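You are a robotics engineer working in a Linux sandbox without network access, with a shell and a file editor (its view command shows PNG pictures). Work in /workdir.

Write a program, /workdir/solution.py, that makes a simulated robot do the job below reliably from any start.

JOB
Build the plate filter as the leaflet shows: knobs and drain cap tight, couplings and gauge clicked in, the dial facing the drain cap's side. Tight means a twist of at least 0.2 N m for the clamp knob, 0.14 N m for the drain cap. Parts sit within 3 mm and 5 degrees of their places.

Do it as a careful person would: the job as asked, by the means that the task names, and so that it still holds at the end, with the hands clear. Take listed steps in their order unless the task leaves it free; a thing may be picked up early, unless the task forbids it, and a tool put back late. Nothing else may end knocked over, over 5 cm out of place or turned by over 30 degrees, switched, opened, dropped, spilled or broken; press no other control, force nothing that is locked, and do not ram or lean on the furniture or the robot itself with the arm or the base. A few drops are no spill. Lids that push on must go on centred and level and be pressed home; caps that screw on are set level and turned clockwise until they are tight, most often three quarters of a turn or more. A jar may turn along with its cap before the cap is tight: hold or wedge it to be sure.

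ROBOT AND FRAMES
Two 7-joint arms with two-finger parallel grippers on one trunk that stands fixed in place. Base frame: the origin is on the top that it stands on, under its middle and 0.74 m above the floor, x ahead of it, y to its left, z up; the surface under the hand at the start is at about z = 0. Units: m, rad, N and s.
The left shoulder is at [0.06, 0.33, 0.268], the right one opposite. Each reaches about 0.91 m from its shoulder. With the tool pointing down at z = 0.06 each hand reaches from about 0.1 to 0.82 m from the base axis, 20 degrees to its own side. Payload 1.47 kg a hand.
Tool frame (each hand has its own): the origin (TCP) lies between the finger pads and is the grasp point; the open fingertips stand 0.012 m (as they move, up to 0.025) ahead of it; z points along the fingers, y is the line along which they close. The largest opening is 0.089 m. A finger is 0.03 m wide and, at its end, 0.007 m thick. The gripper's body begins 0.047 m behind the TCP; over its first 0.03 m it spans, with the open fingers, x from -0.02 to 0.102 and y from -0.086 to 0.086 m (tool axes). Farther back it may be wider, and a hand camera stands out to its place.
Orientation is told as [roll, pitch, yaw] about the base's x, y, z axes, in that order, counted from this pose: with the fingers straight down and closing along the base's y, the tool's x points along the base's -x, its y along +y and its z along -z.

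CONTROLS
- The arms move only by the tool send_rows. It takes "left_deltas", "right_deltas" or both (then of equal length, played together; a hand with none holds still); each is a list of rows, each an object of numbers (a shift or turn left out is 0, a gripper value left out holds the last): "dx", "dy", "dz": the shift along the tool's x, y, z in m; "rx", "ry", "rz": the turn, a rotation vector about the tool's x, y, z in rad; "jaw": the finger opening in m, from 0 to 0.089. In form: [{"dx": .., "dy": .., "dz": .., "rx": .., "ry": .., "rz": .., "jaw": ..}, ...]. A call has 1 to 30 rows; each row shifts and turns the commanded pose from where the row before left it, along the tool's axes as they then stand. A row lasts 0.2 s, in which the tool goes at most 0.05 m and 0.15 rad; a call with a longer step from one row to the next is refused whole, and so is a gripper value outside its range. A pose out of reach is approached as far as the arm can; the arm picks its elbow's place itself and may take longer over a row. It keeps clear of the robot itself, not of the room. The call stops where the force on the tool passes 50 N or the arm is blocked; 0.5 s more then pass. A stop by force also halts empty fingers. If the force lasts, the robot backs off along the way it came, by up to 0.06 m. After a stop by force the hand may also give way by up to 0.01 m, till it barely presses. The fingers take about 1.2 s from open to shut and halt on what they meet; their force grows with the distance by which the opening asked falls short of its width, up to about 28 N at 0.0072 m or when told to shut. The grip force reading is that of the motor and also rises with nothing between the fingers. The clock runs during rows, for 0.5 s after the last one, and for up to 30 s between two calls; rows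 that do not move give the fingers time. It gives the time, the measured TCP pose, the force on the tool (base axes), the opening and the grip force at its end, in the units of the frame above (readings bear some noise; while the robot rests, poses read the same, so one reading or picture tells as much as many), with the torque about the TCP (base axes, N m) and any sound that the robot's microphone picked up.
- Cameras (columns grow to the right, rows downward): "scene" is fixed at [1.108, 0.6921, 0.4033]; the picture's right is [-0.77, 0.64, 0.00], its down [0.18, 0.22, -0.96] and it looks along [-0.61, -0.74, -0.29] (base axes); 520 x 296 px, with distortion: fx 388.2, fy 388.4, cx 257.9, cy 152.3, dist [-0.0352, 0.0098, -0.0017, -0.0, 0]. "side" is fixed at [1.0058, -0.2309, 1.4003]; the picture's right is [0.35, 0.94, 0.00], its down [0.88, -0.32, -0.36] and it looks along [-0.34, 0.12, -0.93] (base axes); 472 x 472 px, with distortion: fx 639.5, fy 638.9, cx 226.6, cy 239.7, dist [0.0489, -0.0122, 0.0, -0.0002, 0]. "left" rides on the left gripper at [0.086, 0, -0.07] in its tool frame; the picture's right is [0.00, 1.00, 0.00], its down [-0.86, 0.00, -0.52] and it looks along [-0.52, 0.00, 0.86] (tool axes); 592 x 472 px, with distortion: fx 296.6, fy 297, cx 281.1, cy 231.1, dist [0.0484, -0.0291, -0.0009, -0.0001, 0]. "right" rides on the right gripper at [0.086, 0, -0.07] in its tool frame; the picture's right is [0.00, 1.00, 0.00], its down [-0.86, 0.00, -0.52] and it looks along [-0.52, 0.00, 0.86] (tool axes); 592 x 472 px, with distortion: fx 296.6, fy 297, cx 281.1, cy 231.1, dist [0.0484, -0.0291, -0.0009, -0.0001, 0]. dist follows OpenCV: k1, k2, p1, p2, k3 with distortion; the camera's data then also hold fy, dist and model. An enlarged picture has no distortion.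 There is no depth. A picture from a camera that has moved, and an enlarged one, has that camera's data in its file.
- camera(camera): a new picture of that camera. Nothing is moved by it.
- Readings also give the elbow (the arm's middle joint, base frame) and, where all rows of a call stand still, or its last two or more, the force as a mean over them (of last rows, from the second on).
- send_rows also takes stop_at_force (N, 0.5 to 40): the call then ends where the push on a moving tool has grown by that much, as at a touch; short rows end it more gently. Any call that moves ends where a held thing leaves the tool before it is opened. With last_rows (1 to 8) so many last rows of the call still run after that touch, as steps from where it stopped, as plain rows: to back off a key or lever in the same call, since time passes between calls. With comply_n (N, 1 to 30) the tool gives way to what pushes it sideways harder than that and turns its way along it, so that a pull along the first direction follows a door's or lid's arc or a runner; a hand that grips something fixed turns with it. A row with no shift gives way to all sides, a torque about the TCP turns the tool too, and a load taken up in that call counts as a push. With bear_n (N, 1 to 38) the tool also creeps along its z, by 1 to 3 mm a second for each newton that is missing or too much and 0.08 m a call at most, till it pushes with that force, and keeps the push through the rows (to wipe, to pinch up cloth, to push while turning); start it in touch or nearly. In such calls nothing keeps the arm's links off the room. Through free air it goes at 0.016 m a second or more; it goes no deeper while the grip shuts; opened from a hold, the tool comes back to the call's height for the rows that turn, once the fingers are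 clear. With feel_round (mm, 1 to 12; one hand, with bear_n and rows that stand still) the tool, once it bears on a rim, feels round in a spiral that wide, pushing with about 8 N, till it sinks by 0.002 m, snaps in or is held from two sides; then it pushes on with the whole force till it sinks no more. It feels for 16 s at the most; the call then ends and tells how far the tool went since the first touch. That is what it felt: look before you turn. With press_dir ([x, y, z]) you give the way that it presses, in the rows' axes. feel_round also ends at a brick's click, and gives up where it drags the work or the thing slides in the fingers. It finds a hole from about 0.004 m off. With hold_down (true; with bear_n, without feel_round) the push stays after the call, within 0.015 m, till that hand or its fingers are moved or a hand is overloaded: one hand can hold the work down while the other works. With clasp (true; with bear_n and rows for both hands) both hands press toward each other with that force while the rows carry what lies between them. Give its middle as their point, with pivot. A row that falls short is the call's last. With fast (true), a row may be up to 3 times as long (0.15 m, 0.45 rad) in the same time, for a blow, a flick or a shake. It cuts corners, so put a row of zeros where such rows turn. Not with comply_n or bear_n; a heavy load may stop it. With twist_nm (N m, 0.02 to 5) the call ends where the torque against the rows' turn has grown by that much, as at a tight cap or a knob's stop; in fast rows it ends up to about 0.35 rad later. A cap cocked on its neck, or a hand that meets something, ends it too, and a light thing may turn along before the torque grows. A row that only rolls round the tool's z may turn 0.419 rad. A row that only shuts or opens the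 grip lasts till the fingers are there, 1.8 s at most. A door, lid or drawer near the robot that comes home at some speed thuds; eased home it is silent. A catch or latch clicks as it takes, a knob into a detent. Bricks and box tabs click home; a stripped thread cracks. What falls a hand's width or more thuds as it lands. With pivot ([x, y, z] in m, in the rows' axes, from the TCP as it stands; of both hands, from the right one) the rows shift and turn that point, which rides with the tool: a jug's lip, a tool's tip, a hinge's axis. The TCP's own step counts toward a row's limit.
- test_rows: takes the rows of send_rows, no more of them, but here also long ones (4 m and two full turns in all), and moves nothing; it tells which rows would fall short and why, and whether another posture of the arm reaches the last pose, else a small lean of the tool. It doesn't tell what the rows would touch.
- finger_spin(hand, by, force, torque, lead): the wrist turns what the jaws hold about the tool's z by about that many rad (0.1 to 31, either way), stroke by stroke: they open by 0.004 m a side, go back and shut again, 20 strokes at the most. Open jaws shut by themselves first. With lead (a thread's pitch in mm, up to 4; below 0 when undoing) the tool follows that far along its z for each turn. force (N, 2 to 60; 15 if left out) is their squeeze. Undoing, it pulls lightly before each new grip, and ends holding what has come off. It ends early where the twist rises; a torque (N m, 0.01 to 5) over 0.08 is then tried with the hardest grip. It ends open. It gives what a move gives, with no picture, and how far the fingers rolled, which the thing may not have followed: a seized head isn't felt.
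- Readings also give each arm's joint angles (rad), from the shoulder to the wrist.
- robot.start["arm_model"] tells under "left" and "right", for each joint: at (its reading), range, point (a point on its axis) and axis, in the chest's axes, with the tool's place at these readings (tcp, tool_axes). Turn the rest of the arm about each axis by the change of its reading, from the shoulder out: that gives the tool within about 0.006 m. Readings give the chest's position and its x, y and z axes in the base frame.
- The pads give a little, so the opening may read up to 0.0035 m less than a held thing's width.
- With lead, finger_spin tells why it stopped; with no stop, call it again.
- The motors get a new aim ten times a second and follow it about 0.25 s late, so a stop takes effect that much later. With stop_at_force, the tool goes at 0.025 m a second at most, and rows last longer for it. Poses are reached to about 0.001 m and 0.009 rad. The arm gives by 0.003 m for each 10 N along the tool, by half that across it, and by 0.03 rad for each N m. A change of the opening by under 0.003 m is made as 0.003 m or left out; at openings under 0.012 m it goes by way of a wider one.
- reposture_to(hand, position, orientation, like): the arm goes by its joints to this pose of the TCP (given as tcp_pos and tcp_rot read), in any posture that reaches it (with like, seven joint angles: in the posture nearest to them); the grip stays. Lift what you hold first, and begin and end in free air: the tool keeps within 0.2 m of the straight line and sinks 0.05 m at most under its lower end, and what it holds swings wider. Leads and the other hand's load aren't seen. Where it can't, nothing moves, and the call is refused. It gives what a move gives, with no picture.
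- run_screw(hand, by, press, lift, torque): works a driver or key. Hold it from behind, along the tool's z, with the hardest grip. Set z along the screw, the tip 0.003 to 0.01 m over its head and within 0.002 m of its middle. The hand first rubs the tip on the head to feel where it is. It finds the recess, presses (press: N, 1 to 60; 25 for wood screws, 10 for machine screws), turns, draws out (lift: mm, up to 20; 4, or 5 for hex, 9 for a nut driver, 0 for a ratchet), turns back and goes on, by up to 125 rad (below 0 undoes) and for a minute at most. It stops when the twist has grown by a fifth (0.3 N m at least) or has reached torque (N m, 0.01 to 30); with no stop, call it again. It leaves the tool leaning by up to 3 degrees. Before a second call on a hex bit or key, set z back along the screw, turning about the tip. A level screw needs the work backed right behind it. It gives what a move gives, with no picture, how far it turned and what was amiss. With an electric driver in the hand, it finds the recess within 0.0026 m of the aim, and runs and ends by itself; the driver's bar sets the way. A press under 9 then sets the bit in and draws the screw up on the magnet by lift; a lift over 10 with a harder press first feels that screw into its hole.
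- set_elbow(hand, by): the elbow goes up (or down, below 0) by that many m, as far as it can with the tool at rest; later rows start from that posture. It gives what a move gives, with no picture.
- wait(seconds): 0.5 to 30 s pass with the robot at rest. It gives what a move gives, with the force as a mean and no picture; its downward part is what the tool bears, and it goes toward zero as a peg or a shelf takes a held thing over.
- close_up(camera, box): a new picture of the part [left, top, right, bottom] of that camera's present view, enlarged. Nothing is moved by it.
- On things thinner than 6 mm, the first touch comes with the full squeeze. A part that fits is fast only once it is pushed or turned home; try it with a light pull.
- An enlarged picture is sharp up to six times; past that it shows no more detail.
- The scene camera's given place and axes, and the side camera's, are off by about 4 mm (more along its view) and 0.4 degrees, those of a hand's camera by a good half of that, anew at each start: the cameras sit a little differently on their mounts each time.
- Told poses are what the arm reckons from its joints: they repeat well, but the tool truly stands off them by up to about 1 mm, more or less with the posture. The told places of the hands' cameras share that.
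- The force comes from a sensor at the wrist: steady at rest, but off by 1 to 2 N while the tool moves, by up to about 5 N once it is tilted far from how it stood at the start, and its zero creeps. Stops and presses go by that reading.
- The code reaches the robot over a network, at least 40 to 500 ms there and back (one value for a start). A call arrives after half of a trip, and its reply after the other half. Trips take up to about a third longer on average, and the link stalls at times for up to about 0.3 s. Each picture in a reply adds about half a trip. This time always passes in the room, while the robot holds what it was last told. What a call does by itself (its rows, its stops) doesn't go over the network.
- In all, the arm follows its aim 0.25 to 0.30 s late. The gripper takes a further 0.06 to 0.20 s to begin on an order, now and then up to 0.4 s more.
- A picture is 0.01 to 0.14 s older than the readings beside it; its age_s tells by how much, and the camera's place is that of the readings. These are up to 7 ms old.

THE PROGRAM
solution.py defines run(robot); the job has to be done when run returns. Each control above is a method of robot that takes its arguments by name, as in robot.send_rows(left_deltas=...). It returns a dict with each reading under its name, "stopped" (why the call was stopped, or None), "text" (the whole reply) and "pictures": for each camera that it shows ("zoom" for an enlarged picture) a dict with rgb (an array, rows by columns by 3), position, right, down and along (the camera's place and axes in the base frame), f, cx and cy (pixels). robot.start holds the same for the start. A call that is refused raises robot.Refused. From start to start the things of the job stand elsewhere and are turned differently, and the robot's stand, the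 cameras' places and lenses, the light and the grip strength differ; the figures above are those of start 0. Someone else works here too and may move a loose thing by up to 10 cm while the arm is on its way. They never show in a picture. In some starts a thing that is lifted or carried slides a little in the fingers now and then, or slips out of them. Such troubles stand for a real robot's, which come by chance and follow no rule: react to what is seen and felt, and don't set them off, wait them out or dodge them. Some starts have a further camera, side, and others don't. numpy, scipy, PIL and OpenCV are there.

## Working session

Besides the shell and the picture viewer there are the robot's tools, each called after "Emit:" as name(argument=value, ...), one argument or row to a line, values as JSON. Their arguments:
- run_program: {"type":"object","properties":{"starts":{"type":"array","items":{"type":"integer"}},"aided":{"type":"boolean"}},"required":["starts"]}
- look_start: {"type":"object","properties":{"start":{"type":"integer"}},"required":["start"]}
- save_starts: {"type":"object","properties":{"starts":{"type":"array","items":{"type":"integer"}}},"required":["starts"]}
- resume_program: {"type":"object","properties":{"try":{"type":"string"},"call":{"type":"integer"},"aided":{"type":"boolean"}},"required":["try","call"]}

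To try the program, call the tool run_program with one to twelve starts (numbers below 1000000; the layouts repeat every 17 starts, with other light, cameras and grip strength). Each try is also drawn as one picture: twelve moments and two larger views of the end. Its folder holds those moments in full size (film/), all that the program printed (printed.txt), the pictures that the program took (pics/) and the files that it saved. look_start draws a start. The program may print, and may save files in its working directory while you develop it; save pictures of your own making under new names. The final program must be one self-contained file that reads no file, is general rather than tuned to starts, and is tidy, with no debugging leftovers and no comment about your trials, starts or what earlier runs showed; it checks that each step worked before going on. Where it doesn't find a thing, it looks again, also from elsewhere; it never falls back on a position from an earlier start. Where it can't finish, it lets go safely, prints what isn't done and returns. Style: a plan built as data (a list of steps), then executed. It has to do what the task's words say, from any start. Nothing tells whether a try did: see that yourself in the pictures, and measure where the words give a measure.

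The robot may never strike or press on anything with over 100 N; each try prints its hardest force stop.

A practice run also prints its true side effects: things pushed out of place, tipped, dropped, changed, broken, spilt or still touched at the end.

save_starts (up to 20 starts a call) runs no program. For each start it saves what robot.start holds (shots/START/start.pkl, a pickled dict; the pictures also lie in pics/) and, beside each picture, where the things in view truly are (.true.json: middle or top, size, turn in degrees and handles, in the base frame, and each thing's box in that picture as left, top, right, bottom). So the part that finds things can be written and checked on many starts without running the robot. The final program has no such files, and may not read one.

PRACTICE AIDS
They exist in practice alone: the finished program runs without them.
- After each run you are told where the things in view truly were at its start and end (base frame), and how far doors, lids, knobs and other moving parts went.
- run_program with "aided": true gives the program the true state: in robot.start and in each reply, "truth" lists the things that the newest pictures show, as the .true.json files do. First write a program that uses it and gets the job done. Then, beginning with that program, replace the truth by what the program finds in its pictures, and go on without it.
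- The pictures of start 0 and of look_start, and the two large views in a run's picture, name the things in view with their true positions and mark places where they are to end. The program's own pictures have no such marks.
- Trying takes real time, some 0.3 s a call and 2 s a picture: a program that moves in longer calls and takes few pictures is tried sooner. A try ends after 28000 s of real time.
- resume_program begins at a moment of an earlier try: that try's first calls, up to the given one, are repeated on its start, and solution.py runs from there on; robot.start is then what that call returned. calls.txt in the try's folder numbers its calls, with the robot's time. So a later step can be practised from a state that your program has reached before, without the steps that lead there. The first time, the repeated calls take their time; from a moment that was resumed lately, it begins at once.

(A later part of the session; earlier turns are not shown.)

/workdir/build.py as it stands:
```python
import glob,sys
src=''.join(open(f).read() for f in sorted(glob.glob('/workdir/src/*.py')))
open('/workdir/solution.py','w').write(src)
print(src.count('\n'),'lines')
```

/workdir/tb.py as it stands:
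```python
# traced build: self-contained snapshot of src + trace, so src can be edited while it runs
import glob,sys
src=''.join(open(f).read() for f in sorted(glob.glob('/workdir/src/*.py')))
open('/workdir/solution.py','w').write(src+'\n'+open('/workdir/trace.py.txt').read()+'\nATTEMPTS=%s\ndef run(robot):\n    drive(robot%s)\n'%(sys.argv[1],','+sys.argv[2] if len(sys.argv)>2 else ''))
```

```bash
cd /workdir && cut -c1-210 runs/046_start1023/dbg.txt | head -120; python tb.py 6 'range(21,25),"made/1021.pkl"'
```

```text
   0     0 2265 === STEP 19 blue coupling in its port
   9  1570 2276 sight blue coupling 0.19 (566.6 80.1 29.3|t2.3 y-0.8) d [-0.9 -0.1 -1. ] nv 2
   9  1570 2279 ROUTE blue coupling (566.1 81.4 41.0|t14.3 y-157.5) pick l(571.3 89.4 80.1|y-2.511 l-0.463,0.491) c0.43 r2.3 o35 put l(563.9 98.6 72.3|y-1.399 l-0.894,-0.155) c0.35 r2.1 o27 g0.15 cpu0.6
  17  1580 2289 REPOSTURE swivel_for l [0.53, 0.57, 0.12, 1.16, -0.28, 1.63, -0.81] off like 0.01 
  21  1585 2294 examine blue coupling 0.75 (566.0 81.0 41.4|t14.1 y-154.9) d [-0.1 -0.3  0.4] nv 2
  21  1585 2295 ROUTE blue coupling (566.0 81.0 41.4|t14.1 y-154.9) pick l(567.0 93.1 79.7|y-2.219 l-0.665,0.295) c0.35 r2.3 o35 put l(563.9 98.6 72.3|y-1.399 l-0.894,-0.155) c0.35 r2.1 o27 g0.15 cpu0.2
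  25  1592 2301 send9 {'stop_at_force': 4.5} l(567.3 92.8 79.5|y-2.221 l-0.660,0.294) r2.32 q3 0.5 g65 F[-0.2 -0.2  1.1] T-0.03 w34.8 
  26  1594 2307 send1  l(567.7 93.0 79.7|y-2.219 l-0.665,0.299) r2.32 q3 0.5 g65 F[0.2 0.1 1.4] T-0.01 w20.0 
  30  1598 2317 REPOSTURE swivel_for l [0.03, 0.39, 0.17, 1.56, 0.65, 1.42, -2.21] off like 0.01 
  34  1604 2337 check_load 0.77 (566.6 81.4 52.9|t0.8 y59.9) d [-0.2  0.7  0.3] rot [0.4 0.7 0.1]
  35  1604 2338 check_base 0.71 (500.2 19.8 7.3|t0.0 y-0.0) d [-0.6  0.8 -0.7] rot [-0.  -0.   0.1]
  44  1610 2361 settled [-0.54  0.68 -0.61] 0.0125 q3 0.26
  45  1612 2369 send8 {'stop_at_force': 3.5} l(563.4 99.5 76.0|y-1.393 l-0.913,-0.169) r2.37 q3 0.3 g73 F[ 0.  -0.5  0.6] T0.01 w20.0 ['stopped in row 6 (left hand): FORCE']
  46  1624 2425 send1 {'bear_n': 9.0, 'feel_round': 3.0, 'press_dir': ''} l(564.4 99.2 69.8|y-1.382 l-0.941,-0.152) r2.37 q3 0.3 g72 F[-0.6 -0.8  1.1] T-0.01 w20.0 ['the left tool went since the first touch: [0
  48  1625 2431 check_load 0.73 (566.3 81.8 35.3|t2.5 y60.3) d [-0.3 -0.1  0.4] rot [3.1 1.  0.1]
  57  1636 2444 sight blue coupling 0.78 (565.2 81.2 35.8|t3.0 y62.3) d [-0.8 -0.4  0.5] nv 1
  57  1636 2444 === STEP 20 blue coupling clicked in
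  62  1643 2452 check_base 0.64 (500.6 19.6 7.4|t0.0 y-0.2) d [ 0.3 -0.2 -0.6] rot [ 0.  -0.  -0.2]
  66  1649 2457 send7 {'stop_at_force': 4.5} l(567.0 81.7 93.0|y0.037 l0.002,0.005) r-0.44 q3 -0.1 g102 F[-0.4 -0.1  1. ] T-0.03 w27.2 
  68  1652 2461 send6 {'stop_at_force': 3.5} l(567.4 81.3 88.7|y0.037 l0.002,0.005) r-0.44 q3 -0.1 g101 F[-0.7  0.   1.5] T-0.03 w12.4 ['stopped in row 4 (left hand): FORCE']
  69  1653 2465  send1  l(567.7 81.0 88.6|y0.037 l0.005,-0.004) r-0.45 q3 -0.1 g101 F[-2.3  0.8  5.8] T-0.03 w12.4 
  70  1654 2468  send1  l(567.8 81.3 88.5|y0.047 l-0.007,-0.004) r-0.45 q3 -0.1 g101 F[-2.9  1.5 10.1] T-0.04 w12.4 
  71  1655 2472  send1  l(568.2 81.3 88.2|y0.039 l-0.002,-0.006) r-0.45 q3 -0.1 g101 F[-3.8  1.6 14.1] T-0.03 w12.4 
  72  1656 2475  send1  l(568.3 81.3 88.1|y0.039 l-0.002,-0.000) r-0.44 q3 -0.1 g101 F[-2.9  1.3 16.5] T-0.05 w12.4 
  73  1656 2478  send1  l(568.0 81.4 87.3|y0.039 l-0.000,-0.000) r-0.44 q3 -0.1 g101 F[-2.3  1.  19.4] T-0.06 w12.4 
  74  1657 2482  send1  l(567.4 81.4 86.9|y0.039 l-0.004,-0.005) r-0.44 q3 -0.1 g101 F[-2.   0.7 23.2] T-0.04 w12.8 
  75  1658 2485  send1  l(566.8 81.5 86.6|y0.039 l-0.005,-0.009) r-0.45 q3 -0.1 g101 F[-1.2  0.5 25.5] T-0.04 w12.8 
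  76  1659 2490  send1  l(566.4 81.2 82.7|y0.041 l0.005,0.004) r-0.45 q3 -0.1 g100 F[-0.3  0.2 24.8] T-0.04 w12.8 ['heard: snap']
  77  1660 2494 PUSH (True, np.float64(-0.0009879107495423395))
  79  1663 2497 === STEP 21 gauge in the head
  79  1663 2497 ROUTE gauge (318.7 308.8 9.5|t89.2 y-66.5) pick l(343.1 254.5 36.4|y-1.168 l0.425,0.212) c0.55 r0.3 o55 put l(474.5 19.7 187.4|y-0.004 l-0.004,-1.082) c0.42 r-2.1 o47 g0.70 cpu0.5
  88  1672 2508 examine gauge 0.77 (319.1 309.3 9.0|t90.1 y-66.6) d [ 0.3  0.4 -1.1] nv 2
  88  1672 2510 ROUTE gauge (319.1 309.3 9.0|t90.1 y-66.6) pick l(341.7 257.2 35.5|y-1.163 l0.337,0.147) c0.46 r0.4 o55 put l(474.0 19.7 184.2|y-0.004 l-0.005,-1.204) c0.58 r-2.3 o47 g0.85 cpu0.1
  91  1679 2515 send9 {'stop_at_force': 4.5} l(341.9 257.1 36.6|y-1.159 l0.334,0.146) r0.47 q3 -0.2 g121 F[-0.6 -0.1  0.9] T-0.06 w55.2 
  92  1681 2518 send1  l(341.9 257.1 36.6|y-1.159 l0.334,0.146) r0.47 q3 -0.2 g121 F[-0.8  0.   0.9] T-0.07 w40.0 
  99  1690 2532 check_load 0.73 (501.2 20.2 145.6|t0.6 y0.0) d [ 0.4  0.2 -0.1] rot [0.1 0.2 0.2]
 100  1690 2533 check_base 0.73 (499.6 19.2 107.8|t0.0 y-0.0) d [-1.  -0.4  0.1] rot [0.  0.  0.2]
 109  1697 2543 settled [ 0.45 -0.23 -0.33] 0.0035 q3 0.63
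 110  1699 2550 send8 {'stop_at_force': 3.5} l(472.2 18.8 181.7|y0.004 l-0.000,-1.211) r-2.50 q3 0.6 g97 F[-0.5  1.2  3.2] T0.01 w40.0 
 112  1700 2555 check_load 0.73 (500.1 18.8 124.6|t0.3 y0.1) d [ 0.3 -0.1  0.1] rot [-0.   0.3  0. ]
 120  1710 2567 sight gauge 0.62 (499.7 18.6 124.6|t0.2 y0.6) d [-0.5 -0.   0. ] nv 1
 120  1710 2567 sight gauge 0.33 (499.7 18.5 124.2|t0.3 y-4.8) d [-0.4 -0.1 -0.4] nv 1
 120  1710 2567 sight gauge 0.62 (499.6 18.6 124.7|t0.1 y0.7) d [-0.5  0.   0.1] nv 1
 120  1710 2567 === STEP 22 dial toward the drain cap's side
 123  1712 2570 sight gauge 0.61 (499.7 18.5 124.7|t0.3 y0.6) d [ 0.1 -0.1 -0. ] nv 1
 123  1712 2570 sight gauge 0.33 (499.8 18.4 124.4|t0.3 y-3.6) d [ 0.1 -0.  -0.3] nv 1
 123  1712 2570 sight gauge 0.60 (499.7 18.6 124.7|t0.2 y0.7) d [ 0.1 -0.   0. ] nv 1
 123  1712 2570 === STEP 23 gauge clicked in
 128  1718 2576 send6 {'stop_at_force': 4.5} l(499.9 19.8 226.9|y0.007 l0.002,0.000) r-0.71 q3 0.5 g90 F[-0.4 -0.1  0.7] T-0.02 w0.0 
 130  1720 2580 send5 {'stop_at_force': 3.5} l(500.0 19.8 223.1|y0.007 l0.002,0.000) r-0.71 q3 0.5 g90 F[-0.6  0.2  1.3] T-0.02 w0.0 ['stopped in row 4 (left hand): FORCE']
 131  1721 2584  send1  l(500.3 19.5 222.9|y0.016 l0.000,-0.002) r-0.72 q3 0.5 g91 F[-1.4  0.6  4.8] T-0.02 w0.0 
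 132  1722 2589  send1  l(500.2 19.4 222.7|y0.008 l-0.002,-0.007) r-0.71 q3 0.5 g90 F[-1.3  1.3  9.2] T-0.02 w0.0 
 133  1723 2593  send1  l(500.4 19.3 222.6|y0.007 l-0.003,-0.004) r-0.71 q3 0.5 g90 F[-1.6  1.9 13.5] T-0.02 w0.0 
 134  1724 2597  send1  l(500.6 19.4 222.5|y0.016 l-0.004,0.002) r-0.71 q3 0.5 g90 F[-0.9  0.9 15.6] T-0.03 w0.0 
 135  1725 2602  send1  l(500.5 18.9 222.4|y0.014 l0.000,-0.003) r-0.72 q3 0.5 g91 F[-2.1  1.1 20.2] T-0.03 w0.0 
 136  1726 2606  send1  l(500.6 19.2 222.4|y0.006 l-0.002,-0.005) r-0.70 q3 0.5 g90 F[-1.7  0.6 23.8] T-0.02 w0.0 
 137  1727 2610  send1  l(500.1 20.0 221.3|y0.009 l0.000,-0.003) r-0.71 q3 0.5 g90 F[-1.  -0.8 26.5] T-0.12 w0.0 ['heard: snap']
 138  1728 2615 PUSH (True, np.float64(-0.0006687293334453892))
 140  1730 2617 === STEP 24 dial still toward the drain cap's side
 143  1732 2620 sight gauge 0.61 (499.4 18.9 123.2|t0.3 y0.5) d [-0.3 -0.2  0.3] nv 1
 143  1732 2620 sight gauge 0.61 (499.4 18.9 123.2|t0.3 y0.4) d [-0.3 -0.2  0.4] nv 1
 143  1732 2620 sight gauge 0.60 (499.5 18.9 123.2|t0.3 y0.7) d [-0.3 -0.2  0.4] nv 1
 143  1732 2620 === DONE
```

Emit:
resume_program(
  try="044_start1021",
  call=1300,
  aided=false,
)

```text
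start 1021: the program ran to its end; ended at 1997 s after 127 calls; force stops 1, the hardest at 50 N; side effects: none; picture: runs/047_start1021/film.png
truly, at the start (base frame, m): feed plate middle [0.535, -0.22, 0.021], turned 90.0 degrees; coarse pad middle [0.645, 0.28, 0.019], turned 90.0 degrees; drain plate middle [0.635, -0.365, 0.021], turned 90.0 degrees; coarse pad middle [0.565, 0.12, 0.019], turned 90.0 degrees; feed plate middle [0.435, -0.365, 0.021], turned 90.0 degrees; fine pad middle [0.645, 0.12, 0.019], turned 90.0 degrees; drain plate middle [0.635, -0.22, 0.021], turned 90.0 degrees; fine pad middle [0.565, 0.2, 0.019], turned 90.0 degrees; feed plate middle [0.535, -0.365, 0.021], turned 90.0 degrees; fine pad middle [0.645, 0.2, 0.019], turned 90.0 degrees; filter head middle [0.428, -0.234, 0.029], turned 151.0 degrees; clamp knob middle [0.627, 0.028, 0.023], turned 26.0 degrees; clamp knob middle [0.435, 0.165, 0.02], turned -38.0 degrees; inlet coupling middle [0.412, -0.063, 0.018], turned -119.0 degrees; outlet coupling middle [0.381, 0.172, 0.018], turned -171.0 degrees; drain cap middle [0.573, 0.304, 0.017], turned -39.0 degrees
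truly, at the end (base frame, m): feed plate middle [0.5, -0.029, 0.071], turned 90.0 degrees; coarse pad middle [0.5, -0.03, 0.063], turned 76.0 degrees; drain plate middle [0.5, -0.03, 0.057], turned 90.0 degrees; coarse pad middle [0.499, -0.03, 0.049], turned 0.0 degrees; feed plate middle [0.5, -0.029, 0.099], turned 90.0 degrees; fine pad middle [0.499, -0.03, 0.105], turned 79.0 degrees; drain plate middle [0.5, -0.03, 0.085], turned 90.0 degrees; fine pad middle [0.5, -0.03, 0.077], turned -1.0 degrees; feed plate middle [0.499, -0.03, 0.044], turned 90.0 degrees; fine pad middle [0.499, -0.03, 0.091], turned 92.0 degrees; filter head middle [0.499, -0.03, 0.122], turned 90.0 degrees; clamp knob middle [0.5, -0.072, 0.137], turned -51.0 degrees; clamp knob middle [0.5, 0.012, 0.136], turned -74.0 degrees; inlet coupling middle [0.566, -0.092, 0.055], turned -67.0 degrees; outlet coupling middle [0.566, 0.032, 0.055], turned -17.0 degrees; drain cap middle [0.566, -0.03, 0.038], turned -39.0 degrees
DONE
```

```bash
cd /workdir && python build.py && cmp solution.py solution_045_final.py && echo "clean build restored" && cut -c1-200 runs/047_start1021/dbg.txt | head -70; ls runs/047_start1021/pics | sort -n | tail -2
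```

```text
2315 lines
clean build restored
   0     0 2493 === STEP 21 gauge in the head
   8  1856 2504 sight gauge 0.17 (499.4 -33.3 122.4|t2.7 y-10.6) d [-1.2 -1.7 -1.2] nv 2
   8  1856 2504 sight gauge 0.17 (501.6 -32.1 123.0|t3.5 y-13.9) d [-0.1 -0.9 -0.6] nv 2
   8  1856 2504 sight gauge 0.14 (496.0 -30.4 122.8|t0.6 y15.6) d [-2.9 -0.1 -0.7] nv 2
  29  1879 2531 REPOSTURE swivel_for l [0.28, 0.14, -0.7, 1.83, 0.41, 1.38, -2.11] off like 0.07 ['stops so far: 1, the hardest at 50 N']
  51  1896 2553 stock cpu0.8 MISSING ['gauge'] 
  51  1896 2556 stock cpu3.6 MISSING [] gauge 0.66 (408.9 360.7 12.7|t73.2 y-250.2)
  51  1896 2556 ROUTE gauge (408.9 360.7 12.7|t73.2 y-250.2) pick l(466.1 376.9 42.7|y0.289 l-0.122,0.476) c0.20 r-0.2 o33 put l(499.3 -18.4 193.0|y-1.570 l-0.785,-0.000) c0.27 r1.6 o25 g1.40 cpu0.1
  61  1912 2572 examine gauge 0.58 (408.7 360.2 12.2|t73.2 y-71.0) d [-0.3 -0.4 -0.5] nv 2
  61  1912 2574 ROUTE gauge (408.7 360.2 12.2|t73.0 y-73.8) pick l(465.7 376.5 42.3|y0.279 l-0.133,0.470) c0.20 r-0.1 o33 put l(493.5 -39.9 193.0|y1.048 l0.680,-0.392) c1.37 r-2.1 o25 g1.40 cpu0.1
  64  1918 2579 send9 {'stop_at_force': 4.5} l(466.0 376.4 43.2|y0.278 l-0.134,0.470) r0.03 q3 -0.3 g25 F[-0.4 -0.1  0.6] T-0.02 w32.9 ['stops so far: 1, the hardest at 50 N']
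  65  1920 2585 send1  l(465.7 376.2 42.8|y0.278 l-0.134,0.470) r0.03 q3 -0.3 g25 F[-0.6 -0.2  0.7] T-0.04 w18.0 ['stops so far: 1, the hardest at 50 N']
  72  1930 2602 check_load 0.48 (500.0 -27.8 145.2|t2.1 y-30.8) d [ 1.7  3.1 -0.8] rot [-1.7  1.2 -0.9]
  72  1930 2602 check_load 0.65 (499.5 -27.7 143.8|t2.8 y-29.8) d [ 1.8  3.8 -2.6] rot [-1.8  1.9  0.1]
  72  1930 2602 check_load 0.60 (506.2 -17.2 145.1|t10.6 y-30.5) d [ 1.   2.1 -4.8] rot [-0.4  0.6 -0.5]
  72  1930 2602 check_load 0.37 (492.0 -41.2 145.6|t11.4 y-29.7) d [-0.3  0.   0.4] rot [0.5 0.4 0.1]
  72  1930 2602 check_load 0.59 (500.6 -26.9 144.1|t1.4 y-30.4) d [ 0.6  1.4 -5. ] rot [-0.9  0.8 -0.5]
  72  1930 2602 check_load 0.47 (507.5 -16.5 149.3|t13.1 y-31.1) d [-0.7 -0.9 -3.7] rot [ 1.3 -1.3 -1.3]
  72  1930 2602 check_load 0.64 (493.9 -37.3 145.7|t14.6 y-30.0) d [ 1.6  3.5 -3. ] rot [-2.2  2.1 -0.2]
  72  1930 2603 check_load 0.35 (497.7 -32.2 144.2|t0.3 y-30.6) d [0.  0.4 0.7] rot [-0.1  0.1 -0.6]
  72  1930 2603 check_load 0.65 (505.0 -18.2 144.4|t9.0 y-30.1) d [ 2.2  4.4 -2.4] rot [-1.6  1.8 -0.1]
  72  1930 2603 check_load 0.34 (490.3 -43.0 143.0|t11.7 y-31.4) d [-0.3  0.6  0.6] rot [ 0.3  0.5 -1.6]
  73  1930 2604 check_base 0.61 (498.8 -29.9 107.7|t0.0 y0.0) d [-0.5  0.1  0. ] rot [ 0. -0.  0.]
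  82  1937 2616 settled [0.17 0.29 0.42] 0.0090 q3 0.02
  83  1939 2620 send8 {'stop_at_force': 3.5} l(490.3 -45.0 204.5|y1.048 l0.708,-0.417) r-2.20 q3 0.0 g46 F[-0.2 -0.4  0.6] T0.02 w18.0 ['stops so far: 1, the hardest at 50 N', 'stopped in row 5 (left 
  84  1948 2655 send1 {'bear_n': 9.0, 'feel_round': 3.0, 'press_dir': ''} l(489.5 -47.8 192.0|y1.053 l0.710,-0.405) r-2.21 q3 0.0 g44 F[-0.4  0.3  0.9] T0.0 w18.0 ['the left tool went since the first 
  86  1949 2660 check_load 0.64 (496.9 -33.2 124.9|t1.0 y-29.6) d [ 0.1 -0.   0.6] rot [-0.   0.  -0.1]
  93  1957 2669 sight gauge 0.65 (498.1 -31.6 124.4|t1.3 y-30.0) d [ 1.3  2.  -0.6] nv 1
  93  1957 2669 sight gauge 0.54 (495.9 -30.7 124.5|t2.9 y-31.0) d [ 0.6  2.4 -0.5] nv 1
  93  1957 2669 sight gauge 0.64 (499.5 -32.3 124.7|t1.5 y-29.3) d [ 1.8  1.8 -0.3] nv 1
  93  1957 2669 === STEP 22 dial toward the drain cap's side
  96  1959 2672 sight gauge 0.65 (498.0 -32.1 124.4|t1.4 y-30.0) d [-0.2 -0.3 -0. ] nv 1
  96  1959 2672 sight gauge 0.56 (495.9 -31.0 124.4|t2.7 y-30.9) d [-0.9  0.1  0. ] nv 1
  96  1959 2672 sight gauge 0.63 (498.9 -32.5 124.5|t1.5 y-29.4) d [ 0.2 -0.5  0.1] nv 1
  98  1964 2676 send9 {'stop_at_force': 4.5} l(498.2 -32.6 203.2|y1.050 l0.007,-0.002) r-1.78 q3 0.1 g52 F[-0.4 -0.2  0.1] T-0.03 w32.9 ['stops so far: 1, the hardest at 50 N']
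  99  1965 2680 send1  l(498.3 -32.7 203.5|y1.050 l0.007,-0.002) r-1.78 q3 0.1 g52 F[-0.3 -0.2  0.4] T-0.03 w18.0 ['stops so far: 1, the hardest at 50 N']
 100  1967 2687 send6 {'twist_nm': 0.25} l(498.8 -32.6 203.4|y1.571 l0.007,-0.002) r-2.28 q3 0.1 g55 F[ 0.1 -0.2  0.1] T-0.04 w18.0 ['stops so far: 1, the hardest at 50 N']
 105  1973 2695 sight gauge 0.60 (497.1 -31.6 125.4|t2.2 y-1.4) d [-0.3  0.7  1. ] nv 1
 105  1973 2695 sight gauge 0.54 (497.3 -31.7 125.3|t2.0 y-2.6) d [-0.5  0.7  0.9] nv 1
 105  1973 2695 sight gauge 0.63 (499.8 -31.7 124.9|t1.3 y0.3) d [0.7 0.5 0.6] nv 1
 105  1973 2695 === STEP 23 gauge clicked in
 110  1980 2702 send6 {'stop_at_force': 4.5} l(498.7 -29.8 227.6|y0.004 l0.005,0.005) r-0.75 q3 0.2 g46 F[-0.4 -0.2  0.2] T-0.03 w0.0 ['stops so far: 1, the hardest at 50 N']
 112  1982 2707 send5 {'stop_at_force': 3.5} l(499.0 -30.2 223.0|y0.002 l0.005,0.004) r-0.75 q3 0.2 g46 F[-0.4 -0.2  0.9] T-0.03 w0.0 ['stops so far: 1, the hardest at 50 N', 'stopped in row 5 (left h
 113  1984 2711  send1  l(498.6 -30.0 222.9|y0.004 l-0.009,-0.005) r-0.74 q3 0.2 g46 F[0.1 0.  3.9] T-0.03 w0.0 ['stops so far: 1, the hardest at 50 N']
 114  1984 2714  send1  l(499.5 -30.5 222.8|y0.007 l0.002,-0.002) r-0.75 q3 0.2 g46 F[-1.8  0.6  9.1] T-0.03 w0.0 ['stops so far: 1, the hardest at 50 N']
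 115  1985 2718  send1  l(499.2 -30.3 222.7|y0.007 l-0.002,-0.007) r-0.75 q3 0.2 g46 F[-0.8  0.1 11.6] T-0.03 w0.0 ['stops so far: 1, the hardest at 50 N']
 116  1986 2722  send1  l(500.0 -30.6 222.5|y0.008 l-0.002,0.002) r-0.75 q3 0.2 g46 F[-1.6  1.  16.2] T-0.03 w0.0 ['stops so far: 1, the hardest at 50 N']
 117  1987 2726  send1  l(499.8 -30.4 222.5|y0.006 l-0.003,-0.000) r-0.75 q3 0.2 g46 F[-1.4  0.3 18.6] T-0.03 w0.0 ['stops so far: 1, the hardest at 50 N']
 118  1988 2729  send1  l(499.5 -30.3 222.4|y-0.002 l-0.005,-0.005) r-0.74 q3 0.2 g46 F[-1.1  0.4 21.7] T-0.02 w0.0 ['stops so far: 1, the hardest at 50 N']
 119  1989 2733  send1  l(499.4 -30.7 222.6|y0.007 l0.002,-0.005) r-0.76 q3 0.2 g46 F[-0.4  0.2 25.5] T-0.02 w0.0 ['stops so far: 1, the hardest at 50 N']
 120  1990 2737  send1  l(499.3 -30.3 222.5|y0.008 l-0.002,-0.005) r-0.75 q3 0.2 g46 F[ 0.5 -0.4 28.2] T-0.02 w0.0 ['stops so far: 1, the hardest at 50 N']
 121  1991 2741  send1  l(499.2 -30.0 221.4|y0.008 l-0.004,-0.005) r-0.75 q3 0.2 g46 F[ 0.7  0.  31.2] T-0.04 w0.0 ['heard: snap', 'stops so far: 1, the hardest at 50 N']
 122  1992 2745 PUSH (True, np.float64(-0.0005687293334453725))
 124  1994 2748 === STEP 24 dial still toward the drain cap's side
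 127  1997 2751 sight gauge 0.61 (499.2 -30.4 123.4|t0.3 y0.1) d [ 0.2 -0.5  0.5] nv 1
 127  1997 2751 sight gauge 0.61 (499.2 -30.4 123.4|t0.3 y-0.0) d [ 0.2 -0.5  0.5] nv 1
 127  1997 2751 sight gauge 0.60 (499.1 -30.4 123.4|t0.2 y0.4) d [ 0.2 -0.5  0.5] nv 1
 127  1997 2751 === DONE
1496_zoom.json
1496_zoom.png
```

```bash
cd /workdir && cmp solution.py runs/045_start1035/solution.py && echo identical && head -30 solution.py && grep -n -i -E "open\(|pickle|truth|dbg|debug|trial |TODO|start [0-9]|run [0-9]|imwrite|print\(" solution.py; grep -n "#" solution.py | cut -c1-170 | sed -n 1,90p
```

```text
identical
import itertools
from dataclasses import dataclass, replace
from functools import cached_property

import cv2
import numpy as np
from scipy.spatial import KDTree
from scipy.spatial.distance import cdist
from scipy.spatial.transform import Rotation

MM = 0.001
X, Y, Z = np.eye(3)
LEVEL = X + Y


# ---------------------------------------------------------------- geometry

def unit(v):
    return v / np.maximum(np.linalg.norm(v, axis=-1, keepdims=True), 1e-12)


def turn(rotvec):
    return Rotation.from_rotvec(rotvec).as_matrix()


def rotvec_of(R):
    return Rotation.from_matrix(R).as_rotvec()


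def frame(R=np.eye(3), p=(0, 0, 0)):
782:                trial = fit(BASE, guess, [view], np.array([5 * MM, 5 * MM, 2 * MM, 0.003, 0.003, 0.05]), COARSE[:3])
1787:        trial = fit(kind.shape, guess, [view], 2 * slack, COARSE, axes)
2300:        print(f"{step.outcome}: {trouble}")
2315:    print("Not done: " + "; ".join(left) if left else "The plate filter is built.")
16:# ---------------------------------------------------------------- geometry
88:# ---------------------------------------------------------------- shapes of the kit
115:        self.middle, self.rough = Z * middle * MM, rough * MM      # rough: how far the true edges stray from these
324:    colours: tuple        # what it may look like, in the light and in the shade
325:    cues: tuple           # sets of colours whose patches lead to it
326:    painted: tuple        # radius, foot and top (mm) of a stretch of the axis that has its colours
327:    blob: tuple           # least and greatest area (mm^2) of a patch that may be this kind
359:# ---------------------------------------------------------------- fitting shapes to pictures
520:# ---------------------------------------------------------------- searching pictures
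523:PALETTE = (     # name, log(red / green), log(blue / green), green; with the mat brought to its own colour
680:SURE, LIKELY = 0.5, 0.38      # scores of a fit
688:    if kind.family in STACKED:      # seen edge on, a flat part would fit any straight edge
811:# ---------------------------------------------------------------- an arm's links
815:HOUSING = np.array([(share * 0.075 * (1 - t), 0.2 * t) for t in np.linspace(0, 1, 9) for share in (0, 0.5, 1)])      # inward, upward
828:        self.edge = np.array([self.shoulder + 0.11 * heading(-self.sign * a) for a in np.linspace(0, 1.1, 9)])     # till it is seen
900:# ---------------------------------------------------------------- an arm with its hand and camera
906:SIGHT = unit(np.array([-0.34, 0.0, 0.94]))      # a line of sight that passes between and above the fingers
969:        self.load = None        # the Part in the fingers, with its pose in the tool's frame
1175:# ---------------------------------------------------------------- keeping the hand clear
1227:# ---------------------------------------------------------------- ways to hold a part
1231:    tool: np.ndarray      # the tool's pose in the part's frame
1255:GRIPS = {       # with which a part can be put in its place
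1271:SPARE_GRIPS = {     # with which it can only be laid down elsewhere, or another way up
1282:WAISTS = {      # widths and heights at which a part that lies in a tight corner can be pinched
1345:# ---------------------------------------------------------------- the bench: what is where, and getting about
1387:    # ---- moving
1421:    # ---- looking
1458:    # ---- finding the base and the parts
1597:        if kind.family == "pad" and abs(afloat) < 2.5 * MM:      # it lies on something that is known
1602:# ---------------------------------------------------------------- choosing how a part gets to its place
1604:LET_GO_ABOVE = {"pad": 3.8 * MM, "coupling": 6 * MM, "gauge": 4 * MM}      # the fingers needn't fit lower than this
1722:# ---------------------------------------------------------------- carrying a part to its seat
1726:         "coupling": PLUG * MM - 5 * MM, "gauge": PLUG * MM - 5 * MM}     # a part that gets this near its seat is in it
1727:PLAY = {        # how far from its seat a seated part may seem to be: across, below, above (mm), and its tilt
1734:FEELER = grip(0, 6)      # the shut fingertips on top of a pad
1735:GIVE_DOWN, GIVE_ACROSS = 0.6 * MM, 0.15 * MM      # by which the arm yields for each newton
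1827:        if flat_distance(arm.pose[:3, 3], tool[:3, 3]) > 3.5 * MM:      # the load has tipped in the fingers: draw it upright
2015:# ---------------------------------------------------------------- screwing down and pressing home
2018:KNOB_TWIST, CAP_TWIST = 0.36, 0.26      # N m, with a margin over what counts as tight
2165:PRESS_GRIPS = {"coupling": grip(12, 28.2), "gauge": grip(0, 74)}      # fingertips on the collar, astride the barb; on the rim
2244:# ---------------------------------------------------------------- the plan
```

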